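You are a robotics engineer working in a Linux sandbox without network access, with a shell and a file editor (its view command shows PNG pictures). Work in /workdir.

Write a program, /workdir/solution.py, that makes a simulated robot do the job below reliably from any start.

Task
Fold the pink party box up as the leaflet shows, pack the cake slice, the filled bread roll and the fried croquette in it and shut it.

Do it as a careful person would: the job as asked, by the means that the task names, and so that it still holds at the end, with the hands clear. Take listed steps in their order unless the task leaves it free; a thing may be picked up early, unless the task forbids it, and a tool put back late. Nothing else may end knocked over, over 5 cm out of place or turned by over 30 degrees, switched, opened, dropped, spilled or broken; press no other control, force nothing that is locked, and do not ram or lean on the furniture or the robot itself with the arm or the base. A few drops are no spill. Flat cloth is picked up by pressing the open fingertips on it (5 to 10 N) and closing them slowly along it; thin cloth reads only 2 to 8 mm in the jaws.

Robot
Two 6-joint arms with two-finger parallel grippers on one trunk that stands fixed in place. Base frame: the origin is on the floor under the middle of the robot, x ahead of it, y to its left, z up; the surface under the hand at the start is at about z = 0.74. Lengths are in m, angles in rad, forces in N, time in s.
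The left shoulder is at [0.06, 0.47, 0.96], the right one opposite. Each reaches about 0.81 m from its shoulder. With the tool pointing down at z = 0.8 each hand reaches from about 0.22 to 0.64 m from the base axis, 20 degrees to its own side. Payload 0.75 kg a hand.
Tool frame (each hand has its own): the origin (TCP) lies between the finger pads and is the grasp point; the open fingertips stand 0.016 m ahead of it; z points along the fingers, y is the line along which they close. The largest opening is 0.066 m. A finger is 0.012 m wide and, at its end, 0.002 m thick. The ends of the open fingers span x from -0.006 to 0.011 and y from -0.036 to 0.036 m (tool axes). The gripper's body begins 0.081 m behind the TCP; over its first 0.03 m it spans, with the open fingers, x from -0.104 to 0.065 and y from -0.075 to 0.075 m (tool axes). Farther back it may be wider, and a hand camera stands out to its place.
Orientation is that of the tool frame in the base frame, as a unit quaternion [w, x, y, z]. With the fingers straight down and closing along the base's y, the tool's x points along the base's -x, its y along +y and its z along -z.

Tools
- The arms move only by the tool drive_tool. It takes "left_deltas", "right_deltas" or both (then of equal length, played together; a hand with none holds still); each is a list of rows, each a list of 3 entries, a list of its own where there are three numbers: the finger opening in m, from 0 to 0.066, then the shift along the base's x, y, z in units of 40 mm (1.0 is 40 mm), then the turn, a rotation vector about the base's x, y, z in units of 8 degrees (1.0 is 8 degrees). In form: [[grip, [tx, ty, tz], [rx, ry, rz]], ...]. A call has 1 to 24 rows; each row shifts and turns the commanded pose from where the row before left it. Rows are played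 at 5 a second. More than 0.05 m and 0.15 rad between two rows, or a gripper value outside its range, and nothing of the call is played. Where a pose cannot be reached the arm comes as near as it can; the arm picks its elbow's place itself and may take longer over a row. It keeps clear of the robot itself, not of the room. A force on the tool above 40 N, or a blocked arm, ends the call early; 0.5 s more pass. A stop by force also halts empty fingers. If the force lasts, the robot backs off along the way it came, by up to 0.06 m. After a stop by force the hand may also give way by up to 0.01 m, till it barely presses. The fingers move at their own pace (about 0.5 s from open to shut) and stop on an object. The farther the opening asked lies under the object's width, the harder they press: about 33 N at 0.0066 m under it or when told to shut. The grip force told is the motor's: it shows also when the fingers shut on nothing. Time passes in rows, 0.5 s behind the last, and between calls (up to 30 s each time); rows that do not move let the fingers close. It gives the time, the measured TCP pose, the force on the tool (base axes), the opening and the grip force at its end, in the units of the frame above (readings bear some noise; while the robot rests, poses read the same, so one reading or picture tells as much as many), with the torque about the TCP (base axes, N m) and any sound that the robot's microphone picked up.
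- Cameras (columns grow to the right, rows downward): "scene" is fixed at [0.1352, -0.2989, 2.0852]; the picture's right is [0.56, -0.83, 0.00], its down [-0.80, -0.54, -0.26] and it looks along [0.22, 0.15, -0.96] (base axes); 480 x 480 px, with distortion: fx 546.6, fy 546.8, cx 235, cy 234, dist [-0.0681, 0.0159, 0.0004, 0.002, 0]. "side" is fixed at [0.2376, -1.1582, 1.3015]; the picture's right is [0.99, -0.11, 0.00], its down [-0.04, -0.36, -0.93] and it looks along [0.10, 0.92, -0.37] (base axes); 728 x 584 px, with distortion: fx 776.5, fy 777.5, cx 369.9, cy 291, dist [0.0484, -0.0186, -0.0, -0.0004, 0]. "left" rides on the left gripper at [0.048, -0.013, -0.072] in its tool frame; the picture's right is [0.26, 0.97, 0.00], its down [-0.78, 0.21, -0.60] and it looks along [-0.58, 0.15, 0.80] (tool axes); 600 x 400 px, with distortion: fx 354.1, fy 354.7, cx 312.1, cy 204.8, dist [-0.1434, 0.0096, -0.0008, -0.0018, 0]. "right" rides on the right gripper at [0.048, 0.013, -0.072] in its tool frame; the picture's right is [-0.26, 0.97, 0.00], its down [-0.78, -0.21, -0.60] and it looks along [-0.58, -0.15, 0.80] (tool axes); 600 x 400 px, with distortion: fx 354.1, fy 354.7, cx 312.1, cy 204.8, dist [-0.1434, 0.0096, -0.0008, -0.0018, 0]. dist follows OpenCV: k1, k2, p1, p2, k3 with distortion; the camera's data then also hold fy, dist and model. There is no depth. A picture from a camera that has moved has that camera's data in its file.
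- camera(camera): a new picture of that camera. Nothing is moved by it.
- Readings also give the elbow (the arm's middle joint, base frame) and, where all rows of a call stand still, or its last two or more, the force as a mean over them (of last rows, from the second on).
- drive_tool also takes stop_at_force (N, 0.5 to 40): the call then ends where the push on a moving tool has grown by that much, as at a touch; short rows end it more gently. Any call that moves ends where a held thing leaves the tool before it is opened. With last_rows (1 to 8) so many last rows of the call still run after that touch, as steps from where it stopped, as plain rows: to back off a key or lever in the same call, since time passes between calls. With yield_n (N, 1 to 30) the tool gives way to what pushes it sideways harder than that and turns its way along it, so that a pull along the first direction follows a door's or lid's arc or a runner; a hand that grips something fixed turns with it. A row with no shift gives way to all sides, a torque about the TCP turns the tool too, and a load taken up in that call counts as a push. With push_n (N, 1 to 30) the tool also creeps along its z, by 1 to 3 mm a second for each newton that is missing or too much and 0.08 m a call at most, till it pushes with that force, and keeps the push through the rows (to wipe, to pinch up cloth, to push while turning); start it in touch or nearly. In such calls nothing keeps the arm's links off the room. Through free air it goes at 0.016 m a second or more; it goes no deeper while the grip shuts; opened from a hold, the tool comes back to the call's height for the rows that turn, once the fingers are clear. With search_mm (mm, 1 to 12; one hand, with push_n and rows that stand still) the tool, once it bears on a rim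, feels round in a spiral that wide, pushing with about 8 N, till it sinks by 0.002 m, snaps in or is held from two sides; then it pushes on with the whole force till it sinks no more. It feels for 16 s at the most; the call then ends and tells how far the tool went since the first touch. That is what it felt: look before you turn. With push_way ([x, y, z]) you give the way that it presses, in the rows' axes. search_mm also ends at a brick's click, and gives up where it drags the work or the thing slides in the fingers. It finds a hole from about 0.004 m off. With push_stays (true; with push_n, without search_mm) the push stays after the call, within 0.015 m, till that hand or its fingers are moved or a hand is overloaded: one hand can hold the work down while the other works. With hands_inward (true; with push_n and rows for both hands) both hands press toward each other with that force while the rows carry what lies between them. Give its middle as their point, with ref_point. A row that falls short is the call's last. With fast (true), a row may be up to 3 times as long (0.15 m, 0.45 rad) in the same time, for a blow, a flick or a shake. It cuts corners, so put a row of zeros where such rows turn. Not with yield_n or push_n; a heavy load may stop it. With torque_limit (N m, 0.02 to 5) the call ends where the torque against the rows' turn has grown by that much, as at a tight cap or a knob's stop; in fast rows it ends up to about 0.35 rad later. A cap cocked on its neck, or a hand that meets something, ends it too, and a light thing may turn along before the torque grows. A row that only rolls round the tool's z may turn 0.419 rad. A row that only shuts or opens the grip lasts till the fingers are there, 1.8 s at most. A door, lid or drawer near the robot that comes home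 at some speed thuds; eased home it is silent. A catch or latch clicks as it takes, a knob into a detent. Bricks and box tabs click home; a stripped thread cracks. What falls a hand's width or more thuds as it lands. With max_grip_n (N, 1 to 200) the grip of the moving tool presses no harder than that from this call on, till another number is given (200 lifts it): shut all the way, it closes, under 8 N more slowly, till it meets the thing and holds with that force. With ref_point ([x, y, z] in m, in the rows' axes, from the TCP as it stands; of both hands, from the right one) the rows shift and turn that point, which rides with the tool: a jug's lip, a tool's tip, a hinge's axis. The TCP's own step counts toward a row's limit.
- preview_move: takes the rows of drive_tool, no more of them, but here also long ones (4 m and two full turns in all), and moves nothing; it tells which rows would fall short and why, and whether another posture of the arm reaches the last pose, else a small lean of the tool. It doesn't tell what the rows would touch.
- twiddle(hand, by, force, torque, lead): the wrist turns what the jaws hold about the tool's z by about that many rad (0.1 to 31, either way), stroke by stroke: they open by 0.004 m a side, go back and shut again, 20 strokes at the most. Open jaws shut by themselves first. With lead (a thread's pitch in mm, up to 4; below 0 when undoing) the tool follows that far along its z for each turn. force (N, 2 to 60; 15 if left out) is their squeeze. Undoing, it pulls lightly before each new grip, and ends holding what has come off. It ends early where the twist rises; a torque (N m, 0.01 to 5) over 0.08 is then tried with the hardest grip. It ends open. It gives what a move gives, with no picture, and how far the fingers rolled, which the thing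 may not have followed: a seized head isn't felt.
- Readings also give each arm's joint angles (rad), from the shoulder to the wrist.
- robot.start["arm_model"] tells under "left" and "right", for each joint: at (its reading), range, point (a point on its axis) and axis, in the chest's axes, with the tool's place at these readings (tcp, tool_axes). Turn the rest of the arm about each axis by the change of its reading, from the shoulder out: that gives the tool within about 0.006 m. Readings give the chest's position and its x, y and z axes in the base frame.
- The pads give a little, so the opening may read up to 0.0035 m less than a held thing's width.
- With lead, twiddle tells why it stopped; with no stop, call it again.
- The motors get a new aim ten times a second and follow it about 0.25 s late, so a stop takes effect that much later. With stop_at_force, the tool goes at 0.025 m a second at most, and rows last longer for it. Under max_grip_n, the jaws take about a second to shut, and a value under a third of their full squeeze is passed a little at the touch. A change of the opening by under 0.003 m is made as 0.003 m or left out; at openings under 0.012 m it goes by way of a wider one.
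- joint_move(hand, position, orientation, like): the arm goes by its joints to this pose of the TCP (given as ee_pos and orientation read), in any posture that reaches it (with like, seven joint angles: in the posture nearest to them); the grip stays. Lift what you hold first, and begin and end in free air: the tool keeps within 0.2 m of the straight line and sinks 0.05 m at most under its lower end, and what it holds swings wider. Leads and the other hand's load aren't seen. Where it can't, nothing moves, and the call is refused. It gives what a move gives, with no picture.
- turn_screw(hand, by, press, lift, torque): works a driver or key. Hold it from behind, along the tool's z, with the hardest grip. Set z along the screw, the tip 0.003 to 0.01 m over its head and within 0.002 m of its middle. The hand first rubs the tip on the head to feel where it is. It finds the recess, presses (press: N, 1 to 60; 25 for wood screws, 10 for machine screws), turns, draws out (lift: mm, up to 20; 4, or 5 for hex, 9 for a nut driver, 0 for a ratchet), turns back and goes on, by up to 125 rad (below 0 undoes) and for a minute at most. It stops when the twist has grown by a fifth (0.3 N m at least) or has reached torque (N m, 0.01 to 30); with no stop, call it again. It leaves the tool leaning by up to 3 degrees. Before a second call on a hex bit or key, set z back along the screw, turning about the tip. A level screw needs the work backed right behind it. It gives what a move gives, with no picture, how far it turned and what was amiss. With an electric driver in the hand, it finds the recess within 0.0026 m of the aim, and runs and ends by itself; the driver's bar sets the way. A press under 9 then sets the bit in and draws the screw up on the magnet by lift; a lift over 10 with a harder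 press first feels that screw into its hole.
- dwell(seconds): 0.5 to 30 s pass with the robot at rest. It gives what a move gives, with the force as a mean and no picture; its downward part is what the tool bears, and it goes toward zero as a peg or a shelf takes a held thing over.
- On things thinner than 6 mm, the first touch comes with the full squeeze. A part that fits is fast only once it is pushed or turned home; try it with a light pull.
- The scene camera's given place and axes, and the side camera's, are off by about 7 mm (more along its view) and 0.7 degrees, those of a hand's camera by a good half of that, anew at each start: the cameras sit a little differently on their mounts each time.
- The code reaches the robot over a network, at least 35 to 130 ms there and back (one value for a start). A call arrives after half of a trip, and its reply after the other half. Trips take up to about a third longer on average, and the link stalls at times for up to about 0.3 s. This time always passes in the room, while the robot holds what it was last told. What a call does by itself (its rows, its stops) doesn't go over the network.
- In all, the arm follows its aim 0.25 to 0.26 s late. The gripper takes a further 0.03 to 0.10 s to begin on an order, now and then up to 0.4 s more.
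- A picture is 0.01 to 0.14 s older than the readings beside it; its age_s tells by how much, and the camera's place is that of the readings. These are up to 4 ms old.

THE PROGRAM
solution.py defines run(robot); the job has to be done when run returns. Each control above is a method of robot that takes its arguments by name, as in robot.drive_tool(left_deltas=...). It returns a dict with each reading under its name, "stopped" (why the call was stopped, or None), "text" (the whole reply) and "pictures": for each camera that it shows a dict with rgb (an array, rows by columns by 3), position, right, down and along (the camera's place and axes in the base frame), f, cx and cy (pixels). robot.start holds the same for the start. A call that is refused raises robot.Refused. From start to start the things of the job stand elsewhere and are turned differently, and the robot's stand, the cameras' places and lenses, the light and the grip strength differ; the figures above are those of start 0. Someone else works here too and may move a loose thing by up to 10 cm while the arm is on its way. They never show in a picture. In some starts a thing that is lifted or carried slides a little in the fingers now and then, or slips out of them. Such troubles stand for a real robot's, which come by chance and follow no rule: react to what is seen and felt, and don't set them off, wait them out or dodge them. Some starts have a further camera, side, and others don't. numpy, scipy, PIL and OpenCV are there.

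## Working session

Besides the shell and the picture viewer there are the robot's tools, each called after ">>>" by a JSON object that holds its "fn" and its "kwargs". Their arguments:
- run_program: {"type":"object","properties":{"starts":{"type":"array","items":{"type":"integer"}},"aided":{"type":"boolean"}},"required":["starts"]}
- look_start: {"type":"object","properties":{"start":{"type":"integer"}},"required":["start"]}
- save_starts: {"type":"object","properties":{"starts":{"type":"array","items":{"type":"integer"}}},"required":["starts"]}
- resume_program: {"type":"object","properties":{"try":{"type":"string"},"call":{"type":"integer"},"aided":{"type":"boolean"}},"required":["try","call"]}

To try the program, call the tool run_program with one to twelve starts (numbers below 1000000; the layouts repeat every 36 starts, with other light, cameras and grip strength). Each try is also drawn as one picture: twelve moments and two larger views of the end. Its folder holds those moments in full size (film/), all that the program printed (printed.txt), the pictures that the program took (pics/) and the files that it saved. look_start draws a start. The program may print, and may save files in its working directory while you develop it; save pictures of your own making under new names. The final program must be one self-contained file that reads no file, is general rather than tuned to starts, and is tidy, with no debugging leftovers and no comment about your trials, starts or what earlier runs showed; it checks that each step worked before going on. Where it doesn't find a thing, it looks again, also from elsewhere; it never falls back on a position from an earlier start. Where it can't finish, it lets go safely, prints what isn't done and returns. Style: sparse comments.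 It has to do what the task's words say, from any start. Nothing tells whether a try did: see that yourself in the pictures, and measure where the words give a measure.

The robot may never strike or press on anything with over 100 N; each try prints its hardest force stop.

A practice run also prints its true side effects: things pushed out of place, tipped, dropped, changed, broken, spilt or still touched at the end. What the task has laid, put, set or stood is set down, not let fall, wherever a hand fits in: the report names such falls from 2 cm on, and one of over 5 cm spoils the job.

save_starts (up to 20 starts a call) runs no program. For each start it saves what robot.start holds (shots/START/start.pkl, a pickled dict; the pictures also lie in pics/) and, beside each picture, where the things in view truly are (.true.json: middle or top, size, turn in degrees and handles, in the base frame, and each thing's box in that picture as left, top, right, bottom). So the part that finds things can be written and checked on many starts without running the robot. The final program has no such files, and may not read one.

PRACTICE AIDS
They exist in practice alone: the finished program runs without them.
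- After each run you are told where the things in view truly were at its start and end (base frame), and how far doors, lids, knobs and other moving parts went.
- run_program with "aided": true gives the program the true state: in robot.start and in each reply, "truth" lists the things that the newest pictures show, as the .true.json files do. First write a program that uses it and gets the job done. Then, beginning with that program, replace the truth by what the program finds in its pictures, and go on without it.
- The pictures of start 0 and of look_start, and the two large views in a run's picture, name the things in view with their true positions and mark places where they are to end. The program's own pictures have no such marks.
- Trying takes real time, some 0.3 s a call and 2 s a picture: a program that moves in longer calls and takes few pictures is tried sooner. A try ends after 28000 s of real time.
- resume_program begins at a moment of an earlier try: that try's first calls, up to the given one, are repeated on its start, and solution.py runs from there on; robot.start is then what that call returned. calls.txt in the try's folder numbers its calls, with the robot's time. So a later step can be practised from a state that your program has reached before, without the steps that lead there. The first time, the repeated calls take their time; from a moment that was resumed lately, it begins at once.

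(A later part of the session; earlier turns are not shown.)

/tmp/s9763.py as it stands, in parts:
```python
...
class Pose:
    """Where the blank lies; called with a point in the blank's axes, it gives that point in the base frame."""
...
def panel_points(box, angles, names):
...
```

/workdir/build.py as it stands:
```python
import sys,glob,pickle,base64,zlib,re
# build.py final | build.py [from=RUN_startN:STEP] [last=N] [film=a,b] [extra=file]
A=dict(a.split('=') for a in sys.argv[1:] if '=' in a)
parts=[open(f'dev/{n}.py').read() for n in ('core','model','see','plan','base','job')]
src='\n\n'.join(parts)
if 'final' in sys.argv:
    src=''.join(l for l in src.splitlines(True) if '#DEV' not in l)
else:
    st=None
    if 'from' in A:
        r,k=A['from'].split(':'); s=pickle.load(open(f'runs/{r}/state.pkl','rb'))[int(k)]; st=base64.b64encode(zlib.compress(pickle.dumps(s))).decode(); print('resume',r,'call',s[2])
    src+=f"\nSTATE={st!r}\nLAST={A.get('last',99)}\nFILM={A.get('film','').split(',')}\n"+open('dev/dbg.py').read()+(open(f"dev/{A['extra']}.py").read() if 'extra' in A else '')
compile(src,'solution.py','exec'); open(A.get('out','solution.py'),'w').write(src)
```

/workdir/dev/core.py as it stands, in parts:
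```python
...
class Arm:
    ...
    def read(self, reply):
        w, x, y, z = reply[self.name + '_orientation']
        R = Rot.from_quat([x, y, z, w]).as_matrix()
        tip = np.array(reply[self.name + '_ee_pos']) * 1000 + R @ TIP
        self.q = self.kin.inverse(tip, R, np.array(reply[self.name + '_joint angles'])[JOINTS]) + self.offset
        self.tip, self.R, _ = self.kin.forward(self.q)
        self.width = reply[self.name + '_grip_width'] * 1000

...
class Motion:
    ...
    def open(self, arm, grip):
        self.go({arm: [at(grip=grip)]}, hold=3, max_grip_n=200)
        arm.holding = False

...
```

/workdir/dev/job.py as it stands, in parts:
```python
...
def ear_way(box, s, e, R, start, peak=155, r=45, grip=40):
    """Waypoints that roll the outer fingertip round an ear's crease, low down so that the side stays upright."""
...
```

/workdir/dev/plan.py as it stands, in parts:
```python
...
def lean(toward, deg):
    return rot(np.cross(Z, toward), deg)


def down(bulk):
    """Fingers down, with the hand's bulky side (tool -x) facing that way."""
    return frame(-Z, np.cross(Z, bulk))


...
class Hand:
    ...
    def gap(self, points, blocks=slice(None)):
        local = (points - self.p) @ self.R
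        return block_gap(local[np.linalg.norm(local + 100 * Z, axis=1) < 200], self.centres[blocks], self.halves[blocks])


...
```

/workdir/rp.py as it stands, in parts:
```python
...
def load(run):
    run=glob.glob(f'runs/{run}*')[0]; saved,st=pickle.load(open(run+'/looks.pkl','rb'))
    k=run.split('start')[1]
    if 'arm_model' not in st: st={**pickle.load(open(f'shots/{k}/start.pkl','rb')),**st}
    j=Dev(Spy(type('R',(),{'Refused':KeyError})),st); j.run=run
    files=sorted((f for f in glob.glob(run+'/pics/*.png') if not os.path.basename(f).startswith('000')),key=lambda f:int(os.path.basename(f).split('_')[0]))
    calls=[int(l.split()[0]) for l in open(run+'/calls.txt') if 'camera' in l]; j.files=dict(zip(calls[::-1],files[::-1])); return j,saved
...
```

```bash
cd /workdir; cat dev/see.py
```

```text
CREASES = list(PANELS)[1:]


def outline_samples(spacing=6):
    """Points along every panel's outline: its number, the point, and the way out of the panel there."""
    rows = []
    for number, (_, _, _, outline) in enumerate(PANELS.values()):
        corners = np.array(outline, float)
        sense = np.sign(cv2.contourArea(corners.astype(np.float32), True))
        for a, b in zip(corners, np.roll(corners, -1, 0)):
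            n, (dx, dy) = int(np.linalg.norm(b - a) / spacing), unit(b - a)
            rows += [(number, *(a + (b - a) * (i + 0.5) / n), 0, dy * sense, -dx * sense, 0) for i in range(n)]
    rows = np.array(rows)
    return rows[:, 0].astype(int), rows[:, 1:4], rows[:, 4:]


PANEL_OF, EDGE_POINTS, EDGE_OUT = outline_samples()


def sample(image, pixels):
    pixels = pixels.astype(np.float32)
    return cv2.remap(image, pixels[..., 0], pixels[..., 1], cv2.INTER_LINEAR, borderMode=cv2.BORDER_REPLICATE)


class Picture:
    def __init__(self, data, arm=None):
        self.name, self.arm = arm.name if arm else 'scene', arm
        self.rgb = cv2.GaussianBlur(data['rgb'].astype(np.float32), (0, 0), 0.7) + 4
        self.size = np.array(self.rgb.shape[1::-1])
        self.balance(np.ones(3))
        self.K = np.array([[data['f'], 0, data['cx']], [0, data.get('fy', data['f']), data['cy']], [0, 0, 1]])
        self.dist = np.array(data.get('dist', np.zeros(5)), float)
        self.mount = np.array(data['position']) * 1000, frame(np.array(data['along']), np.array(data['down']))
        if arm:
            self.q = arm.q - arm.offset
            p, R, _ = arm.kin.forward(self.q)
            self.mount = R.T @ (self.mount[0] - p), R.T @ self.mount[1]

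    def balance(self, white):
        r, g, b = (self.rgb / white.astype(np.float32)).transpose(2, 0, 1)
        self.light = (r + g + b) / 3
        self.yellow = ((r + g) / 2 - b) / self.light
        self.pink = (r + 1.7 * b - 2.7 * g) / self.light - 0.6 * np.maximum(self.yellow - 0.15, 0)
        self.light /= np.percentile(self.light, 85)

    def table_colour(self):
        _, pixels, seen = self.plan(0, (420, 50), (110, 500), 5)
        bright = seen & (sample(self.light, pixels) > 0.6) & (sample(self.yellow, pixels) < 0.45)
        pink = sample(self.pink, pixels)[bright]
        return np.median(sample(self.rgb, pixels)[bright][pink <= np.percentile(pink, 25)], 0)

    def place(self, error, offset=None):
        """Put the camera where it truly is, given the errors of its mount and of the arm's joints."""
        p, R = self.arm.kin.forward(self.q + offset)[:2] if self.arm else (np.zeros(3), np.eye(3))
        self.p, self.R = p + R @ (self.mount[0] + error[:3]), R @ turn(error[3:]) @ self.mount[1]

    def project(self, points):
        local = (points - self.p) @ self.R
        xy = local[..., :2] / np.maximum(local[..., 2:], 1)
        xy /= np.maximum(1, np.linalg.norm(xy, axis=-1, keepdims=True) / 1.5)
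        x, y = xy[..., 0], xy[..., 1]
        k1, k2, p1, p2, k3 = self.dist
        r = x * x + y * y
        radial = 1 + r * (k1 + r * (k2 + r * k3))
        return np.stack([x * radial + 2 * p1 * x * y + p2 * (r + 2 * x * x),
                         y * radial + p1 * (r + 2 * y * y) + 2 * p2 * x * y], -1) * self.K[[0, 1], [0, 1]] + self.K[:2, 2]

    def shows(self, pixels):
        return ((pixels > 4) & (pixels < self.size - 5)).all(-1)

    def plan(self, height, centre, half, step):
        """A level grid of points, with the pixels that show them and whether these lie in the picture."""
        axes = [c + np.arange(-h, h + 1e-3, step) for c, h in zip(centre, half)]
        grid = np.stack(np.meshgrid(*axes, [TABLE + height], indexing='ij'), -1)[:, :, 0]
        pixels = self.project(grid)
        return grid, pixels, self.shows(pixels)

    def edges(self, pixels, normals, reach):
        """How far out along each normal the card ends against the table, and whether it does so clearly."""
        steps = np.arange(-reach - 5, reach + 6)
        line = pixels[:, None] + normals[:, None] * steps[:, None]
        pink, light = sample(self.pink, line), sample(self.light, line)

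        def part(values, *offsets):
            return np.mean([values[:, 5 + k:len(steps) - 5 + k] for k in offsets], 0)

        drop = part(pink, -3, -2, -1) - part(pink, 1, 2, 3)
        good = (drop > 0.17) & (part(pink, -3, -2) > 0.15) & (np.minimum(part(light, 3, 4), part(light, 5)) > 0.45)
        good &= self.shows(line[:, 5:-5])
        best = np.argmax(good * drop * (1 - 0.5 * np.abs(steps[5:-5]) / reach), 1)
        slope = np.maximum(-np.diff(np.take_along_axis(pink, best[:, None] + np.arange(2, 9), 1)), 0) ** 2 + 1e-9
        return steps[5 + best] + slope @ np.arange(-2.5, 3) / slope.sum(1), good[np.arange(len(best)), best]


class Estimate:
    """The blank's pose and fold angles with the errors of the cameras and joints, in one Kalman filter."""
    BOX, FOLDS = np.arange(3), np.arange(3, 18)
    CAMERA = {'scene': np.arange(18, 24), 'left': np.arange(24, 30), 'right': np.arange(30, 36)}
    OFFSET = {'left': np.arange(36, 42), 'right': np.arange(42, 48)}
    DELTA = np.r_[np.full(18, 0.1), np.tile([0.1] * 3 + [1e-4] * 3, 3), np.full(12, 1e-4)]

    def __init__(self):
        self.x = np.zeros(48)
        self.P = np.diag(np.r_[500, 500, 90, [0.3] * 15, 7, 7, 12, [0.7 * D] * 3, ([3.5, 3.5, 6] + [0.4 * D] * 3) * 2,
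                               np.array([1.5, 1, 1, 3.5, 2, 3] * 2) * D] ** 2)

    @property
    def box(self):
        return Pose(*self.x[self.BOX])

    @property
    def angles(self):
        return dict(zip(CREASES, self.x[self.FOLDS]))

    def put(self, index, values, spread):
        self.x[index] = values
        self.P[index], self.P[:, index] = 0, 0
        self.loosen(index, spread)

    def loosen(self, index, spread):
        self.P[index, index] += np.square(spread)

    def fold(self, angles, spread=8):
        self.put(self.FOLDS[[CREASES.index(name) for name in angles]], list(angles.values()), spread)

    def place(self, picture, x=None):
        x = self.x if x is None else x
        picture.place(x[self.CAMERA[picture.name]], x[self.OFFSET[picture.name]] if picture.arm else None)
        return picture

    def frames(self, x):
        box = Pose(*x[self.BOX])
        R, t = map(np.array, zip(*panel_frames(dict(zip(CREASES, x[self.FOLDS]))).values()))
        return box.R @ R, t @ box.R.T + box.c

    def silhouette(self, picture, x):
        """The mask of the card's faces, and the outline samples on its rim: number, point, normal and pixels per mm."""
        R, t = self.frames(x)
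        inside = np.einsum('ni,ni->n', R[:, :, 2], self.place(picture, x).p - t) > 1.5
        local, R, t = EDGE_POINTS + Z * 3 * inside[PANEL_OF, None], R[PANEL_OF], t[PANEL_OF]
        points = np.einsum('nij,nj->ni', R, local) + t
        pixels = picture.project(points)
        mask = np.zeros(picture.size[::-1], np.uint8)
        for number in range(len(PANELS)):
            cv2.fillPoly(mask, [np.round(pixels[PANEL_OF == number] * 8).astype(np.int32)], 1, shift=3)
        out, along = (picture.project(points + np.einsum('nij,nj->ni', R, way)) - pixels for way in (EDGE_OUT, np.cross(Z, EDGE_OUT)))
        normals = along[:, ::-1] * [1, -1] / (np.linalg.norm(along, axis=1, keepdims=True) + 1e-9)
        normals *= np.sign(np.sum(normals * out, 1, keepdims=True))
        scale = picture.K[0, 0] / np.linalg.norm(points - picture.p, axis=1)
        steps = np.c_[-2 - scale, -4 - scale, 2 + 2 * scale, 3 + 4 * scale, 4 + 7 * scale]
        cover = sample(mask, pixels[:, None] + normals[:, None] * steps[..., None])
        rim = np.nonzero(picture.shows(pixels) & (cover == [1, 1, 0, 0, 0]).all(1))[0]
        return mask, rim, local[rim], normals[rim], scale[rim]

    def fit(self, picture):
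        """Fit the card's rim to the picture, if it fits. Gives how many rim samples agree and how many don't."""
        x, prior, reach = self.x, np.linalg.inv(self.P), None
        active = np.r_[self.BOX, self.FOLDS, self.CAMERA[picture.name], self.OFFSET.get(picture.name, self.BOX[:0])]
        while reach is None or reach > 2:
            _, rim, local, normals, scale = self.silhouette(picture, x)
            if len(rim) < 8:
                return 0, 0

            def pixels(x):
                R, t = self.frames(x)
                return self.place(picture, x).project(np.einsum('nij,nj->ni', R[PANEL_OF[rim]], local) + t[PANEL_OF[rim]])

            now, J = pixels(x), np.zeros((len(rim), len(x)))
            for i in active:
                J[:, i] = np.sum((pixels(x + np.eye(len(x))[i] * self.DELTA[i]) - now) * normals, 1) / self.DELTA[i]
            reach = reach * 0.6 if reach else min(4 + 2.5 * np.percentile(np.sum(J @ self.P * J, 1), 85) ** 0.5, 70)
            miss, found = picture.edges(now, normals, max(int(reach), 3))
            noise, rest = 0.4 + 0.5 * scale, miss
            for k in (3, 2, 1.5, 1, 1):
                weights = found / (3 * noise + reach / 3) ** 2 / (1 + (rest / (noise + reach / 4) / k) ** 2) ** 2
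                P = np.linalg.inv(prior + J.T * weights @ J)
                new = self.x + P @ (J.T * weights) @ (miss + J @ (x - self.x))
                rest = miss - J @ (new - x)
            x = new
        across = pixels(x)[:, None] + normals[:, None] * np.outer(3 + 2 * noise, (-1, 1))[..., None]
        pink, light = sample(picture.pink, across).T, sample(picture.light, across).T
        agree = found & (np.abs(rest) < 2.5 * noise)
        differ = ~agree & ((pink[0] < 0.12) & (light[0] > 0.62) | (pink[1] > 0.2) & (light[1] > 0.4))
        self.debug = pixels(x), agree, differ, (x - self.x) @ prior @ (x - self.x)  #DEV
        agree, differ, surprise = agree.sum(), differ.sum(), (x - self.x) @ prior @ (x - self.x)
        if agree < 12 + 1.5 * differ or surprise > 60:
            return 0, differ + agree * (surprise > 60)
        self.x, self.P = x, (P + P.T) / 2
        return agree, differ

    def measure(self, pictures, name):
        """Swing a panel to where its free edges lie on edges in the pictures, also against other card."""
        (_, point, out, _), number = PANELS[name], list(PANELS).index(name)
        free = (PANEL_OF == number) & ((EDGE_POINTS[:, :2] - point) @ out > 12) & ((np.abs(EDGE_POINTS[:, 0]) > 90) | (name == 'flap'))
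        angles, box = np.arange(-60, 131, 3), self.box
        frames = [panel_frames({**self.angles, name: a})[name] for a in angles]
        points, ahead = (np.array([(EDGE_POINTS[free] + Z * 1.5 + way) @ R.T + t for R, t in frames]) @ box.R.T + box.c
                         for way in (0, np.cross(Z, EDGE_OUT[free])))
        score = 0.05 * (np.abs(angles - self.angles[name]) < 20)
        for picture in map(self.place, pictures):
            pixels = picture.project(points)
            along = picture.project(ahead) - pixels
            reach = 1 + 2 * picture.K[0, 0] / np.linalg.norm(points - picture.p, axis=2, keepdims=True)
            across = along[..., ::-1] * [1, -1] / (np.linalg.norm(along, axis=2, keepdims=True) + 1e-9) * reach
            light = np.array([sample(picture.light, pixels + across * k) for k in np.linspace(-1, 1, 7)])
            contrast = np.minimum(np.ptp(np.log(light), axis=0) / 0.18, 1) * (light.min(0) > 0.3) * picture.shows(pixels)
            score += contrast.mean(1) / len(pictures)
        best = angles[score > score.max() - 0.03].mean()
        self.scores[name] = round(best), round(score.max(), 2), round(score[np.abs(angles - best) > 20].max(), 2)  #DEV
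        if score.max() > max(0.55, 0.12 + score[np.abs(angles - best) > 20].max()):
            self.fold({name: best}, 3)

    scores = {}  #DEV

    def search(self, picture, yaws):
        """The pose at which the card's shape best covers what is pink, found in a plan view at 4 mm a pixel."""
        grid, pixels, seen = self.place(picture).plan(3, (450, 100), (600, 800), 4)
        votes = np.where(sample(picture.pink, pixels) > 0.17, 1.0, -1.0 * (sample(picture.light, pixels) > 0.6)) * seen
        i, j, found = 135, 200, []
        for yaw in yaws:
            shape = sample(self.silhouette(picture, np.r_[grid[i, j, :2], yaw, self.x[3:]])[0], pixels[i - 80:i + 81, j - 80:j + 81])
            score = cv2.matchTemplate(votes.astype(np.float32), shape.astype(np.float32), cv2.TM_CCORR) / shape.sum()
            found.append((score.max(), *grid[80:-80, 80:-80].reshape(-1, 3)[score.argmax(), :2], yaw))
        return max(found)


def blobs(mask, joined=None):
    count, labels = cv2.connectedComponents((mask if joined is None else joined).astype(np.uint8))
    return [mask & (labels == i) for i in range(1, count)]


def grown(mask, radius):
    return cv2.distanceTransform((~mask).astype(np.uint8), cv2.DIST_L2, 5) <= radius


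def square(size):
    return np.ones((int(size), int(size)), np.uint8)


class Table:
    """The table's near and right edges and the leaflet that stands on it, from a scene picture."""

    def __init__(self, picture, blank):
        grid, pixels, seen = picture.plan(0, (550, 0), (400, 700), 4)
        x, y = grid[:, 0, 0], grid[0, :, 1]
        pink, light, yellow = (sample(channel, pixels) for channel in (picture.pink, picture.light, picture.yellow))
        top = seen & (light > 0.55) & (np.abs(yellow) < 0.15)
        self.near = x[(top[:, (y > -300) & (y < 400)].mean(1) < 0.25) & (x < 400)].max(initial=x[0])
        self.right = y[(top[(x > self.near + 20) & (x < 650)].mean(0) < 0.2) & (y < -250)].max(initial=y[0])
        prints = seen & (pink > 0.15) & ~grown(sample(blank, pixels) > 0, 5) & (grid[..., 0] > self.near + 200) & (grid[..., 1] > self.right + 40)
        prints = cv2.erode(prints.astype(np.uint8), square(3)) > 0
        if prints.sum() < 100:
            raise Trouble('the leaflet is not in view')
        hull = ConvexHull(grid[max(blobs(prints, grown(prints, 11)), key=np.sum)][:, :2])
        nx, ny, _ = hull.equations[np.argmax(-hull.equations[:, 0] * np.ptp(hull.points[hull.simplices, 1], axis=1))]
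        self.faces = np.array([(nx, ny), (-ny, nx), (ny, -nx)])
        self.bounds = (hull.points @ self.faces.T).max(0) + (24, 45, 30)

    def room(self, points):
        """How far these points stay from the leaflet, which leans back and reaches beyond its drawings."""
        return (points[:, :2] @ self.faces.T - self.bounds + (points[:, 2:] - TABLE) * (0.5, 0, 0)).max(1).min()


class Food:
    SIZES = {'cake slice': (54, 42, 28, 1), 'bread roll': (51, 51, 28, 25), 'croquette': (58, 24, 21, 9)}  # with the corner radius

    def __init__(self, kind, centre, axis):
        self.kind, self.centre, self.axis = kind, np.r_[centre[:2], TABLE], axis
        self.length, self.width, self.height, corner = self.SIZES[kind]
        half = np.array([self.length, self.width]) / 2
        flat = np.stack(np.meshgrid(*np.linspace(-half, half, 9).T), -1).reshape(-1, 2)
        core = np.clip(flat, corner - half, half - corner)
        flat = core + (flat - core) / np.maximum(np.linalg.norm(flat - core, axis=1, keepdims=True) / corner, 1)
        self.points = self.centre + flat @ [axis, np.cross(Z, axis)] + Z * (self.height - min(corner, 6))

    def inside(self, box):
        return (np.abs((self.centre - box.c) @ box.R) < (80, 62, 1)).all()

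    def carried(self, box, other):
        return Food(self.kind, box.carried(other, self.centre), other.R @ box.R.T @ self.axis)

    def gap(self, points):
        return np.linalg.norm(self.points[:, None, :2] - points[:, :2], axis=2).min(initial=999)


def patch_shape(points, smear=np.zeros(3)):
    """A patch's middle, long axis, length and width, less the smear of its height in a slanted view."""
    values, vectors = np.linalg.eigh((np.cov(points.T) - np.outer(smear, smear) / 16)[:2, :2])
    return points.mean(0), np.r_[vectors[:, 1], 0], *(4 * np.sqrt(np.maximum(values[::-1], 1)))


def find_cake(picture, table, *window):
    """By the row of three blue dots on its icing."""
    grid, pixels, seen = picture.plan(30, *window)
    step, turns = window[-1], np.array([rot(Z, a) for a in range(0, 180, 6)])
    blue = np.where(sample(picture.light, pixels) > 0.5, -sample(picture.yellow, pixels), -1).astype(np.float32)
    seen &= (grid[..., 0] > table.near) & (grid[..., 1] > table.right)
    spots = np.argwhere(seen & (blue > 0.04) & (cv2.morphologyEx(blue, cv2.MORPH_TOPHAT, square(16 / step)) > 0.02))[:30000]
    if not len(spots):
        return []
    pattern = np.array([(x, y, 0) for y in (0, -12, 12) for x in (-15, 0, 15)]) @ turns.transpose(0, 2, 1)
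    values = sample(blue, (spots[:, None] + pattern[..., :2].reshape(-1, 2) / step)[..., ::-1]).reshape(-1, len(turns), 9)
    score = (values[..., :3].min(2) - np.maximum(values[..., 3:].max(2), 0)) * (values.min(2) > -0.3)
    spot, way = np.unravel_index(score.argmax(), score.shape)
    if score.max() < 0.025:
        return []
    near = (np.abs((grid - grid[tuple(spots[spot])]) @ turns[way])[..., :2] < (24, 11)).all(2)
    dots = near & (blue > values[spot, way, :3].min() - score.max() / 2)
    return [Food('cake slice', *patch_shape(grid[dots])[:2])]


def find_foods(picture, table, centre=(480, -30), half=(300, 600), step=2):
    """The foods in view; the roll and the croquette show as a round and a long orange patch."""
    cake = find_cake(picture, table, centre, half, step)
    grid, pixels, seen = picture.plan(14, centre, half, step)
    seen &= (grid[..., 0] > table.near) & (grid[..., 1] > table.right)
    mask = seen & (sample(picture.yellow, pixels) > 0.45) & (sample(picture.light, pixels) > 0.25)
    foods = list(cake)
    for patch in blobs(cv2.morphologyEx(mask.astype(np.uint8), cv2.MORPH_OPEN, square(10 / step)) > 0):
        ray = grid[patch].mean(0) - picture.p
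        middle, axis, length, width = patch_shape(grid[patch], 24 * ray / ray[2])
        if 42 < length < 75 and width > 17 and all(f.gap(middle[None]) > 10 for f in cake):
            foods.append(Food('bread roll', middle, X) if width > 38 else Food('croquette', middle, axis))
    return foods
```

```bash
cd /workdir; grep -n "===\|trying\|!!\|NOT" runs/073_start9/log.txt | head -60; echo; awk '/=== step 7/,/=== step 8/' runs/073_start9/log.txt | cut -c1-220 | head -50
```

```text
1:=== step 0 find the things from call 0 cpu 0
14:=== step 1 clear the table from call 35 cpu 4
48:=== step 2 fold up a side from call 70 cpu 10
78:=== step 3 fold up a side from call 115 cpu 17
105:=== step 4 fold in an ear from call 150 cpu 133
118:=== step 5 fold in an ear from call 166 cpu 135
131:=== step 6 fold in an ear from call 182 cpu 137
154:=== step 7 fold in an ear from call 212 cpu 151
163:#223 !! stopped in row 9 (right hand): the force on the tool passed its limit at 42 N (the readings are from after the stop); the commanded pose is now the measured one
164:trying again: stopped in row 9 (right hand): the force on the tool passed its limit at 42 N (the readings are from after the stop); the commanded pose is now the measured one
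181:=== step 8 raise the front from call 249 cpu 163
240:#327 !! stopped in row 3 (left hand): the force on the tool passed its limit at 40 N (the readings are from after the stop); the commanded pose is now the measured one
241:trying again: stopped in row 3 (left hand): the force on the tool passed its limit at 40 N (the readings are from after the stop); the commanded pose is now the measured one
247:#338 !! left hand out of reach, approached as far as the arm can: row 14 (row 14: joint 6 at its end (1 is at the shoulder); short by 0.021 m and 0.052 rad)
248:trying again: a pose is out of reach
252:#347 !! left hand out of reach, approached as far as the arm can: row 4 (row 4: joint 6 at its end (1 is at the shoulder); short by 0.002 m and 0.052 rad)
253:trying again: a pose is out of reach
257:#355 !! left hand out of reach, approached as far as the arm can: row 4 (row 4: joint 6 at its end (1 is at the shoulder); short by 0.002 m and 0.07 rad)
258:trying again: a pose is out of reach
262:#363 !! left hand out of reach, approached as far as the arm can: row 4 (row 4: joint 6 at its end (1 is at the shoulder); short by 0.002 m and 0.07 rad)
263:trying again: a pose is out of reach
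267:#371 !! left hand out of reach, approached as far as the arm can: row 4 (row 4: joint 6 at its end (1 is at the shoulder); short by 0.002 m and 0.07 rad)
268:trying again: a pose is out of reach
271:NOT DONE raise the front

=== step 7 fold in an ear from call 212 cpu 151
plan [418.  62.  -7.] m=9 r:12(platform) c=0 z=[0.  0.4] b=[-0.1 -0.9] 0 l:9(things) c=7 z=[-0.1 -0.5] b=[ 1.  -0.1] 0
#216 confirm 17/2 at 417,62,-7 err [-1.7  3.2 -0.2] |
#217 confirm 175/0 at 417,62,-7 err [-1.6  3.1 -0. ] |
  #218 approach r:e=[ 2  9 20] F=[ -7 -10  22] g=40 l:e=[1 1 0] F=[-2  2  3] g=0 | ls=83 box=425,65,-8
  #219 press l:e=[ 1 -2  2] F=[-4  4  6] g=0 | box=426,64,-8
  #220 press l:e=[ 0  0 -1] F=[ 1  0 22] g=0 |
#221 confirm 0/2 at 417,62,-7 err [-8.6 -1.9  1. ] |
#222 confirm 195/0 at 426,67,-8 err [0.  2.7 0.1] |
#223 !! stopped in row 9 (right hand): the force on the tool passed its limit at 42 N (the readings are from after the stop); the commanded pose is now the measured one
trying again: stopped in row 9 (right hand): the force on the tool passed its limit at 42 N (the readings are from after the stop); the commanded pose is now the measured one
  #224 let_go l:e=[ 0 -8 14] F=[ 7 -3 -3] g=0 r:e=[-9  5 12] F=[ 4  5 -3] g=40 | ls=85 lfe=-39 box=434,69,-4
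  #225 let_go l:e=[-1 -9 14] F=[ 6 -3 -2] g=0 r:e=[-9  4 12] F=[ 5  6 -3] g=40 |
#230 inspect 661/40 685/1 at 432,71,-4 err [-1.8  2.5 -0.4] |
  leaves ls=86(85) lfe=-39(-39)
table 238.0 -448.0 foods cake [ 496. -279.] err [-1.4  2.1] 0 t0 brea [ 296. -279.] err [-1.1  2.6] -75 t0 croq [ 400. -304.] err [-2.2  2.9] -0 t0
plan [432.  71.  -4.] m=9 r:11(j7) c=0 z=[0.  0.5] b=[0.1 0.9] 0 l:9(things) c=1 z=[-0.1 -0.5] b=[0.  0.8] 0
#236 confirm 166/0 at 431,71,-4 err [-2.7  1.7 -0.3] |
  #237 approach r:e=[ 3 -2  0] F=[1 2 2] g=40 l:e=[3 3 1] F=[ 1 -1  3] g=0 |
  #238 press l:e=[0 0 3] F=[-4  5 10] g=0 |
  #239 press l:e=[0 0 0] F=[ 6 -3 23] g=0 |
#240 confirm 104/6 at 431,69,-4 err [-3.4  0.5 -0.5] |
  #242 fold_ear r:e=[-1  2  1] F=[-4 -7  2] g=40 | ls=74 lfe=156
  #243 fold_ear r:e=[3 3 2] F=[ 1  1 -3] g=40 | ls=78 lfe=87
  #244 let_go l:e=[ 1 -2 -1] F=[ 9 -5 -3] g=0 | box=435,68,-4
#249 inspect 696/9 671/32 at 434,70,-4 err [-1.   1.8 -0.1] |
  leaves ls=80(78) lfe=87(87)
=== step 8 raise the front from call 249 cpu 163
```

```bash
cd /workdir; cat sim.py; cat dev/probe_sync.py; cat ed.py
```

```text
# offline planning check: perfect arms, true box pose, no physics
import sys,pickle,json,glob,os,time
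os.system('python3 build.py out=/tmp/s%d.py'%os.getpid()); exec(open('/tmp/s%d.py'%os.getpid()).read())
def clear(k,sc,mask):
    if k in (13,34):
        d=json.load(open(f'runs/065_start{k}/pics/002_scene.json')); d['rgb']=cv2.imread(f'runs/065_start{k}/pics/002_scene.png')[...,::-1]; p=Picture(d); p.p,p.R=sc.p,sc.R; p.balance(p.table_colour()); return p,mask
    return sc,mask
class Fake(Dev):
    def __init__(s,k):
        st=pickle.load(open(f'shots/{k}/start.pkl','rb')); Job.__init__(s,Spy(type('R',(),{'Refused':KeyError})),st); s.T={}; s.rows=0; s.drags=0
        for f in glob.glob(f'shots/{k}/pics/*.true.json'):
            for t in json.load(open(f))['things']: s.T[t['name']]=t
        E=s.estimate; sc=E.place(Picture(st['pictures']['scene'])); sc.balance(sc.table_colour()); b=s.T['pink party box']; tb=np.r_[np.array(b['centre'][:2])*1000,b['yaw']]
        E.put(E.BOX,E.search(sc,tb[2]+np.arange(-4,5,2))[1:],(12,12,3)); E.fit(sc); mask=E.silhouette(sc,E.x)[0]; sc.p[:2]+=tb[:2]-E.x[:2]; s.table=Table(*clear(k,sc,mask)); E.put(E.BOX,tb,1)
        for kind in Food.SIZES:
            t=[v for n,v in s.T.items() if kind in n][0]; s.seen[kind]=Food(kind,np.array(t['centre'])*1000,heading(t['yaw'])),s.box
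        for a in s.arms:
            def row(p,R,g,f,a=a,old=a.row):
                r=old(p,R,g,f); a.trace.append((p,R,g,a.aim_q.copy())); return r
            a.row=row
    def drive(s,rows,**k):
        for a in s.arms: a.q=a.aim_q.copy(); a.tip,a.R=a.aim(); a.width=a.grip or s.holding or 3
        s.clicks+=1; s.rows+=len(list(rows.values())[0])+3
    holding=0
    def go(s,ways,**k):
        for a in s.arms: a.trace=[]
        Job.go(s,ways,**k); name=sys._getframe(1).f_code.co_name; o={}
        if name=='travel': name='travel<'+sys._getframe(3).f_code.co_name
        n=max(len(a.trace) for a in s.arms); things=s.things(s.box)
        for i in range(n):
            H=[Hand(*(a.trace[i][:3] if a.trace else (*a.aim(),a.grip))) for a in s.arms]
            m={'hands':min(H[0].gap(H[1].points),H[1].gap(H[0].points))-10}
            for a,h in zip(s.arms,H):
                if a.trace:
                    q=a.trace[i][3]; c=a.name[0]
                    m.update({c+'leaf':s.table.room(h.points),c+'plat':np.maximum(h.points[:,0]-184,h.points[:,2]-833).min()-10,c+'reach':600-a.kin.reach(h.p,h.R),c+'lim':np.min([q-a.kin.range[:,0],a.kin.range[:,1]-q])/D-2.5,c+'wrist':q[4]/D-4,c+'tab':h.body[:,2].min()-TABLE-3})
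                    if name.startswith('travel') and i>4: m[c+'things']=h.gap(things)
            for kk,v in m.items():
                if v<o.get(kk,0): o[kk]=round(v,1)
        if o: print('   !',name,*[f'{a}={b}' for a,b in o.items()])
    def picture(s,arm=None): return None
    def explain(s,p,shift): s.estimate.fold(s.outcomes[0]); s.outcomes=[{}]; return 100,0
    def carry(s,kind,options,*a):
        global find_foods
        seq=[s.foods[kind]]; o=options(seq[0])[:1]
        if o: seq.append(o[0].place); s.holding=o[0].width
        find_foods=lambda *a:[seq.pop(0)]
        try: Job.carry(s,kind,options,*a)
        finally: s.holding=0
    def find_foods(s): pass
    def calibrate(s): pass
    Estimate.measure=lambda *a:None
    def note(s,what,pose,margin,hands):
        if what=='drag' and sys._getframe(2).f_code.co_name!='drag': return
        s.drags+=what=='drag'
        if VERBOSE or margin<(0 if what=='carry' else 8): Dev.note(s,what,pose,margin,hands) if what!='carry' else print('carry',pose.kind,round(margin),hands[0].why,round(hands[0].cost),((pose.centre-s.box.c)@s.box.R)[:2].round(),*[f'z={R[:2,2].round(1)} b={-R[:2,0].round(1)}' for _,R,_ in hands[0].poses[::2]])
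VERBOSE='-v' in sys.argv
for k in [int(a) for a in sys.argv[1:] if a.isdigit()]:
    j=Fake(k); t0=time.time(); print(f'--- {k} near {j.table.near:.0f} right {j.table.right:.0f}'); j.inspect()
    for i,(name,act,done) in enumerate(j.steps()):
        if 2<i<13 and '-p' in sys.argv:
            j.estimate.fold({n:90 for n in CREASES if n not in('back','lid','flap')}|{'flap':70}); j.locked=True; j.estimate.put(Estimate.BOX,(408,-125,2),1); continue
        if VERBOSE: print('==',name,round(time.time()-t0))
        if not j.see_through(act,done): print('NOT DONE',name); break
    print(f'--- {k}: drags {j.drags} robot {j.rows/5:.0f}s cpu {time.time()-t0:.0f}s',flush=True)
def run(robot):
    m=Motion(robot,robot.start); L,Rr=m.arms
    def show(t):
        print(t,*[f"{a.name[0]} e={np.round(a.tip-a.aim()[0],1)} r={np.round(rotvec(a.R@a.aim()[1].T)/D,1)}" for a in m.arms])
    def tour():
        for k,b in enumerate((X,Y,-X)):
            m.go({a:[at(np.array([400,(150+60*k)*a.side,TABLE+150]),down(rot(Z,-30*k*a.side)@X),40)] for a in m.arms}); show('  tour')
    tour()
    m.go({Rr:[at(np.array([420,-200,TABLE+30]),down(X),0)]})
    try: m.go({Rr:[at(np.array([420,-200,TABLE-70]),step=10)]})
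    except Trouble as t: print(t)
    print('stopped at',Rr.tip,L.tip)
    m.go({a:[at(a.above(a.tip,a.R,120))] for a in m.arms}); show('up')
    tour()
    for a in m.arms:
        p,R=np.array([330,300*a.side,TABLE+200]),down(X); q=a.kin.inverse(p,R); x,y,z,w=Rot.from_matrix(R).as_quat()
        r=robot.joint_move(hand=a.name,position=list((p-R@TIP)/1000),orientation=[w,x,y,z],like=list(np.insert(q,2,0)))
        print(r['text'][-300:] if a is L else '')
        for b in m.arms: b.read(r)
        print('jm',a.name,np.round(a.tip-p,1),np.round(rotvec(a.R@R.T)/D,1),r['time'])
        a.resync(); a.command=p,R
    tour()
def sub(f,*pairs):
    f=f if '.' in f else f'dev/{f}.py'; s=open(f).read()
    for a,b in zip(pairs[::2],pairs[1::2]):
        assert s.count(a)==1,(f,a,s.count(a)); s=s.replace(a,b)
    open(f,'w').write(s)
```

```bash
cd /workdir; for d in runs/07[23]_start*; do echo $d; awk '/=== step/{s=$3} /^plan/&&s>=4&&s<=7{print s,$0} /approach/&&s>=4&&s<=7&&0{print}' $d/log.txt | cut -c1-110 | awk '{printf "   %s\n",$0}' | sed 's/\(.*\) [lr]:[-0-9]*(.*$/\1/' ; done | head -90; python3 - <<'E'
import pickle,glob,numpy as np
D=np.pi/180
rows=[]
for f in sorted(glob.glob('runs/07[23]_start*/moves.pkl')):
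    if 'start9/' in f: continue
    for m in pickle.load(open(f,'rb')):
        if m['free']:
            e=m['J']@(m['q']-m['aim']); rows.append((np.linalg.norm(e[:3]),np.linalg.norm(e[3:])/D,np.abs(m['bias']).max()/D,f.split('/')[1],m['n'],m['by']))
a=np.array([r[:3] for r in rows]); print(len(a),np.percentile(a,[50,90,99,99.9,100],axis=0).round(1))
for r in sorted(rows,key=lambda r:-r[0])[:14]: print(np.round(r[:3],1),*r[3:])
E
```

```text
runs/072_start13
   4 plan [427.  62.   2.] m=8 l:8(table) c=0 z=[ 0.  -0.4] b=[ 0.  -0.9] 0
   5 plan [429.  62.   1.] m=13 l:13(j7) c=0 z=[ 0.  -0.5] b=[-0.   0.9] 0
   6 plan [398.  60.  -8.] m=10 r:20(j7) c=0 z=[0.1 0.5] b=[-0.1 -0.9] 0
   7 plan [401.  60.   2.] m=9 r:12(j7) c=0 z=[-0.   0.5] b=[-0.   0.9] 0
runs/072_start29
runs/072_start3
   4 plan [425.  65.   2.] m=6 l:10(table) c=0 z=[ 0.  -0.4] b=[ 0.  -0.9] 0
   5 plan [425.  61.  -1.] m=9 l:15(j7) c=0 z=[-0.  -0.5] b=[-0.  -0.9] 0
   6 plan [421.  65.  -7.] m=5 r:5(table) c=0 z=[0.1 0.5] b=[-0.1 -0.9] 0
   7 plan [424.  62.  -7.] m=11 r:15(things) c=0 z=[0.  0.4] b=[0.1 0.9] 0
runs/072_start34
runs/072_start5
   4 plan [380.  63.  11.] m=7 l:7(table) c=0 z=[ 0.1 -0.5] b=[ 0.2 -0.8] 0
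   5 plan [397.  99.   2.] m=2 l:2(platform) c=0 z=[ 0.  -0.4] b=[ 0.  -0.9] 0
   6 plan [374.  56.   4.] m=8 r:18(j7) c=0 z=[-0.   0.5] b=[-0.1  0.9] 0
   7 plan [419. 102.  12.] m=8 r:15(things) c=0 z=[-0.1  0.5] b=[-0.2  0.8] 0
runs/072_start7
   4 plan [425.  56.   2.] m=17 l:23(things) c=0 z=[ 0.  -0.5] b=[ 0.  -0.9] 0
   5 plan [426.  58.   2.] m=12 l:12(j7) c=0 z=[ 0.  -0.5] b=[ 0.  -0.9] 0
   6 plan [421.  60.  -6.] m=10 r:18(j7) c=0 z=[0.1 0.5] b=[-0.1 -0.9] 0
   7 plan [421.  60.  -6.] m=9 r:9(j7) c=0 z=[0.1 0.5] b=[0.1 0.9] 0
runs/073_start25
   4 plan [459.  19.   1.] m=11 l:11(reach) c=0 z=[ 0.  -0.5] b=[-0.   0.9] 0
   5 plan [460.  20.   1.] m=13 l:13(things) c=0 z=[ 0.  -0.5] b=[ 0.  -0.9] 0
   6 plan [417.  63.  -9.] m=10 r:22(j7) c=0 z=[0.1 0.5] b=[-0.1 -0.9] 0
   7 plan [417.  63.  -9.] m=7 r:7(j7) c=0 z=[0.1 0.5] b=[0.1 0.9] 0
runs/073_start27
   4 plan [462.  14.   3.] m=11 l:11(reach) c=0 z=[ 0.  -0.5] b=[-0.   0.9] 0
   5 plan [463.  16.   3.] m=14 l:14(j7) c=0 z=[ 0.  -0.5] b=[ 0.  -0.9] 0
   6 plan [419.  64.  -8.] m=11 r:20(j7) c=0 z=[0.1 0.5] b=[-0.1 -0.9] 0
   7 plan [419.  64.  -8.] m=12 r:12(platform) c=0 z=[0.1 0.4] b=[0.1 0.9] 0
runs/073_start29
   4 plan [458.  18.   2.] m=13 l:13(j7) c=0 z=[ 0.  -0.5] b=[-0.   0.9] 0
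   5 plan [458.  18.   2.] m=14 l:14(j7) c=0 z=[ 0.  -0.5] b=[ 0.  -0.9] 0
   6 plan [422.  61.  -8.] m=11 r:21(j7) c=0 z=[0.1 0.5] b=[-0.1 -0.9] 0
   7 plan [423.  60.  -8.] m=11 r:13(things) c=0 z=[0.1 0.4] b=[0.1 0.9] 0
runs/073_start34
   4 plan [354.  60.   3.] m=17 l:17(j7) c=0 z=[ 0.  -0.5] b=[ 0.  -0.9] 0
   5 plan [368.  98.  -6.] m=-2 l:-2(platform) c=0 z=[-0.1 -0.5] b=[-0.1 -0.9] 0
   6 plan [356.  99.  -7.] m=4 r:4(table) c=0 z=[0.1 0.5] b=[-0.1 -0.9] 0
   7 plan [398.  99.   1.] m=6 r:13(j7) c=0 z=[-0.   0.5] b=[-0.   0.9] 0
runs/073_start35
   4 plan [422.  63.  13.] m=12 l:12(table) c=0 z=[ 0.1 -0.5] b=[ 0.2 -0.8] 0
   5 plan [423.  64.  13.] m=4 l:4(j7) c=0 z=[ 0.1 -0.4] b=[ 0.2 -0.9] 0
   6 plan [399.  62.  -6.] m=10 r:21(j7) c=0 z=[0.1 0.5] b=[-0.1 -0.9] 0
   7 plan [438. 101.   4.] m=10 r:15(things) c=0 z=[-0.   0.5] b=[-0.1  0.9] 0
runs/073_start5
   4 plan [381.  62.  12.] m=7 l:7(table) c=0 z=[ 0.1 -0.5] b=[ 0.2 -0.8] 0
   5 plan [414.  98.   7.] m=8 l:8(platform) c=0 z=[ 0.1 -0.5] b=[ 0.1 -0.9] 0
   6 plan [378.  56.   5.] m=8 r:13(reach) c=0 z=[-0.   0.5] b=[-0.1  0.9] 0
   7 plan [422. 101.  12.] m=8 r:14(things) c=0 z=[-0.1  0.5] b=[-0.2  0.8] 0
runs/073_start6
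   4 plan [420.  60.  -7.] m=18 l:23(things) c=0 z=[-0.1 -0.5] b=[-0.1 -0.9] 0
   5 plan [420.  61.  -8.] m=16 l:16(things) c=0 z=[-0.1 -0.5] b=[-0.1 -0.9] 0
   6 plan [421.  61.  -7.] m=13 r:22(j7) c=0 z=[0.1 0.5] b=[-0.1 -0.9] 0
   7 plan [422.  59.  -7.] m=12 r:14(j7) c=0 z=[0.  0.4] b=[0.1 0.9] 0
runs/073_start9
   4 plan [421.  60.   2.] m=18 l:22(things) c=0 z=[ 0.  -0.5] b=[ 0.  -0.9] 0
   5 plan [420.  60.   2.] m=12 l:12(j7) c=0 z=[ 0.  -0.5] b=[ 0.  -0.9] 0
   6 plan [418.  62.  -7.] m=10 r:19(j7) c=0 z=[0.1 0.5] b=[-0.1 -0.9] 0
   7 plan [418.  62.  -7.] m=9 r:12(platform) c=0 z=[0.  0.4] b=[-0.1 -0.9] 0
   7 plan [432.  71.  -4.] m=9 r:11(j7) c=0 z=[0.  0.5] b=[0.1 0.9] 0
2414 [[ 3.1  0.4  0.7]
 [ 6.7  0.9  1.2]
 [12.8  1.9  2.4]
 [29.8  2.7  3.5]
 [31.5  3.   3.7]]
[31.5  2.7  2.6] 072_start5 483 travel
[31.4  2.7  2.3] 072_start5 451 travel
[30.2  2.7  2.3] 072_start5 443 travel
[29.2  2.6  2.3] 072_start5 446 travel
[28.7  2.   3.1] 072_start5 515 travel
[28.7  2.4  3.1] 072_start5 507 travel
[28.5  2.7  2.6] 072_start5 475 travel
[28.4  2.7  2.6] 072_start5 478 travel
[27.1  2.3  3.1] 072_start5 510 travel
[25.9  2.2  2.3] 072_start5 435 travel
[25.6  2.3  2.6] 072_start5 467 travel
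[24.4  2.4  3.1] 072_start5 499 travel
[23.4  2.   2.3] 072_start5 438 travel
[22.9  2.   2. ] 072_start5 426 travel
```

```bash
cd /workdir; awk '/=== step 3/,/=== step 7/' runs/073_start9/log.txt | cut -c1-200 | grep -v "^  #.*\(press\|approach\)" | tail -50; ls runs/073_start9/pics | awk -F_ '$1>205 && $1<231' | grep png
```

```text
#136 confirm 20/0 at 420,59,2 err [-0.2  2.1  0.4] |
#137 confirm 172/0 at 420,60,2 err [-0.2  3.1  0.3] |
  #138 lift_edge r:e=[-2  1  1] F=[-12  -5  -2] g=66 |
  #139 lift_edge r:e=[10  1 11] F=[-6  0  0] g=66 | ls=57 box=421,57,2
  #140 lift_edge r:e=[1 0 1] F=[2 0 2] g=66 | ls=26
  #143 fold_over r:e=[6 2 5] F=[-7 -5 16] g=16 | ls=161 lbe=-78 lfe=-78 box=421,58,2
  #144 fold_over r:e=[3 1 3] F=[ 2  1 -4] g=66 | ls=94 lbe=-43 lfe=-43
  #145 let_go l:e=[ 0 -2  0] F=[ 5 -3 -4] g=0 |
#150 inspect 709/4 621/83 646/48 499/107 497/105 at 421,60,2 err [-0.4  2.3  0.3] |
  leaves ls=92(94) lfe=-42(-43) lbe=-42(-43)
=== step 4 fold in an ear from call 150 cpu 133
plan [421.  60.   2.] m=18 l:22(things) c=0 z=[ 0.  -0.5] b=[ 0.  -0.9] 0 r:18(things) c=3 z=[0.  0.6] b=[ 0.9 -0.4] 0
#153 confirm 89/9 at 421,61,3 err [-0.3  2.8  0.5] |
#157 confirm 38/7 at 422,60,2 err [2.  3.3 0.2] |
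#158 confirm 242/1 at 420,60,2 err [ 0.1  3.1 -0.2] |
  #160 fold_ear l:e=[3 0 2] F=[-5  2  3] g=40 | rs=83 rbe=172
  #161 fold_ear l:e=[1 0 0] F=[ 0  1 -4] g=40 | rbe=96
  #162 let_go r:e=[ 3 -1  0] F=[ 7  8 -3] g=0 |
#166 inspect 682/3 654/63 at 420,60,2 err [-0.3  2.7 -0.2] |
  leaves rs=84(83) rbe=98(96)
=== step 5 fold in an ear from call 166 cpu 135
plan [420.  60.   2.] m=12 l:12(j7) c=0 z=[ 0.  -0.5] b=[ 0.  -0.9] 0 r:18(j7) c=4 z=[0.  0.4] b=[ 0.9 -0.5] 0
#169 confirm 111/10 at 420,59,2 err [-0.5  2.2 -0.2] |
#173 confirm 60/14 at 417,61,3 err [-3.9  3.4  0.8] |
#174 confirm 203/0 at 420,60,2 err [-1.3  2.2  0.2] |
  #176 fold_ear l:e=[-1 -2  2] F=[ 6 -3 -5] g=40 | ls=83 lbe=169
  #177 fold_ear l:e=[-1 -2  0] F=[ 0  0 -4] g=40 | lbe=94
  #178 let_go r:e=[ 0  0 -1] F=[ 7  8 -2] g=0 |
#182 inspect 665/1 608/29 at 421,61,2 err [-0.1  3.   0.4] |
  leaves ls=82(83) lbe=94(94)
=== step 6 fold in an ear from call 182 cpu 137
goal [418.  60.  -8.] m=13
drag [418.  60.  -8.] m=24 l:24(things) c=0 z=[0. 0.] b=[ 0. -1.] 0
#184 confirm 65/3 at 421,60,2 err [0.4 2.  0.3] |
  #186 pinch l:e=[-1  0 -1] F=[0 0 3] g=48 |
  #187 shut l:e=[ 0  1 -2] F=[0 0 4] g=2 | ls=90 box=422,59,3
  #188 pull l:e=[ 0 -1  0] F=[ 4 -8 -2] g=2 | box=419,60,-7
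  #189 open l:e=[1 1 0] F=[ 1 -3 -4] g=24 |
  #190 let_go l:e=[ 1  0 -1] F=[-1  0 -4] g=24 |
#194 inspect 659/3 at 418,62,-7 err [-1.3  2.1  0. ] |
plan [418.  62.  -7.] m=10 r:19(j7) c=0 z=[0.1 0.5] b=[-0.1 -0.9] 0 l:14(things) c=2 z=[ 0.1 -0.4] b=[0.2 0.9] 0
#198 confirm 58/9 at 418,62,-7 err [-0.8  2.   0. ] |
#202 confirm 0/6 at 418,62,-7 err [-0.8  2.   0. ] |
#203 confirm 215/1 at 418,62,-7 err [-1.2  2.1 -0. ] |
  #205 fold_ear r:e=[1 0 2] F=[-8 -8  2] g=40 | rs=74 rfe=156
  #206 fold_ear r:e=[1 0 1] F=[ 0  0 -4] g=40 | rs=77 rfe=87
  #207 let_go l:e=[-1 -2  0] F=[ 5 -5 -3] g=0 | box=419,59,-7
#212 inspect 642/2 601/66 at 418,62,-7 err [-1.2  2.9  0. ] |
  leaves rs=76(77) rfe=82(87)
=== step 7 fold in an ear from call 212 cpu 151
211_scene.png
212_left.png
213_right.png
215_left.png
224_scene.png
225_left.png
226_right.png
229_right.png
230_left.png
```

```bash
cd /workdir; python3 - <<'E'
import pickle,glob,numpy as np
D=np.pi/180
rows=[]
for f in sorted(glob.glob('runs/073_start*/moves.pkl')):
    if 'start9/' in f: continue
    for m in pickle.load(open(f,'rb')):
        if m['free']:
            e=m['J']@(m['q']-m['aim']); rows.append((np.linalg.norm(e[:3]),np.linalg.norm(e[3:])/D,np.abs(m['bias']).max()/D,e[2],f.split('/')[1],m['n'],m['by']))
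for by in set(r[-1] for r in rows):
    a=np.array([r[:4] for r in rows if r[-1]==by]); print(by,len(a)); print(np.percentile(a,[50,90,99,100],axis=0).round(1).T.tolist())
for r in sorted(rows,key=lambda r:-r[0])[:10]: print(np.round(r[:4],1),*r[4:])
for r in sorted(rows,key=lambda r:-r[2])[:5]: print(np.round(r[:4],1),*r[4:])
E
```

```text
travel 1027
[[3.6, 7.1, 11.6, 13.1], [0.5, 0.9, 1.4, 3.0], [0.7, 1.1, 1.8, 2.7], [-0.5, 3.3, 8.0, 10.1]]
approach 274
[[2.3, 4.1, 6.1, 8.5], [0.3, 0.6, 0.8, 1.1], [0.6, 1.1, 1.8, 1.9], [1.2, 3.0, 4.7, 5.1]]
carry 117
[[2.4, 5.2, 6.8, 9.6], [0.4, 0.7, 1.0, 1.2], [0.5, 0.9, 1.5, 1.5], [0.4, 3.3, 5.7, 7.0]]
roll_front 7
[[3.1, 4.3, 4.7, 4.8], [0.3, 0.4, 0.5, 0.5], [0.6, 0.8, 0.8, 0.8], [1.3, 2.8, 2.9, 2.9]]
[13.1  0.3  0.7  9.1] 073_start27 462 travel
[12.7  0.9  1.5  5.2] 073_start25 423 travel
[12.6  0.8  1.1  8.7] 073_start5 32 travel
[12.2  0.9  1.   8.6] 073_start5 95 travel
[12.   0.8  0.8  9.5] 073_start35 29 travel
[12.   0.7  0.7  8.9] 073_start27 360 travel
[11.9  1.3  0.9  7.1] 073_start35 99 travel
[11.9  0.9  1.   3.9] 073_start35 134 travel
[ 11.9   0.5   1.4 -11.1] 073_start27 419 travel
[11.8  0.9  0.6 10.1] 073_start27 229 travel
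[ 8.8  3.   2.7 -6.5] 073_start34 165 travel
[ 11.4   2.9   2.4 -10.5] 073_start5 437 travel
[3.7 1.4 2.3 0.4] 073_start25 233 travel
[6.7 2.  2.1 0.5] 073_start35 505 travel
[ 7.2  1.4  2.1 -3.9] 073_start5 308 travel
```

```bash
cd /workdir; python3 build.py final out=/tmp/f.py; cat > /tmp/t1.py <<'E'
exec(open('/tmp/f.py').read())
box=Pose(418,62,0)
for a in (-50,-43,-35,-15,10,40,70):
  o=[]
  for side in (92,84):
    for tilt in (24,30):
      for g in (40,66):
        s,e=-1,-1
        way=ear_way(box,s,e,lean(box.y*e,tilt)@down(box.y),a)
        pts=panel_points(box,{('side',s):side,('ear',s,e):a},[('ear',s,e),('side',s)])
        o.append(round(min(Hand(way[0][0]+Z*dz,way[0][1],g).gap(pts) for dz in (0,10,20,30,40)),1))
  print(a,o)
E
python3 /tmp/t1.py; grep -h "leaves" runs/07[23]_start*/log.txt | grep -o "[lr][fb]e=-[0-9]*([-0-9]*)" | sed 's/.*(//;s/)//' | sort -n | uniq -c | tr '\n' ' '
```

```text
-50 [np.float64(-0.5), np.float64(4.7), np.float64(0.6), np.float64(6.1), np.float64(1.3), np.float64(9.0), np.float64(2.3), np.float64(10.0)]
-43 [np.float64(1.4), np.float64(8.6), np.float64(2.0), np.float64(10.1), np.float64(4.0), np.float64(12.5), np.float64(5.3), np.float64(13.8)]
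-35 [np.float64(5.3), np.float64(15.5), np.float64(6.6), np.float64(16.7), np.float64(10.6), np.float64(19.8), np.float64(11.6), np.float64(21.0)]
-15 [np.float64(14.1), np.float64(26.4), np.float64(14.6), np.float64(27.1), np.float64(15.0), np.float64(28.0), np.float64(14.8), np.float64(27.8)]
10 [np.float64(17.9), np.float64(30.9), np.float64(17.9), np.float64(30.9), np.float64(13.2), np.float64(25.6), np.float64(13.4), np.float64(25.9)]
40 [np.float64(12.8), np.float64(22.5), np.float64(13.4), np.float64(23.3), np.float64(6.3), np.float64(16.3), np.float64(7.4), np.float64(17.2)]
70 [np.float64(3.9), np.float64(6.9), np.float64(4.9), np.float64(8.2), np.float64(0.2), np.float64(5.0), np.float64(1.7), np.float64(6.5)]
     16 -43      26 -42       2 -41       4 -40       1 -39       2 -11       3 0 
```

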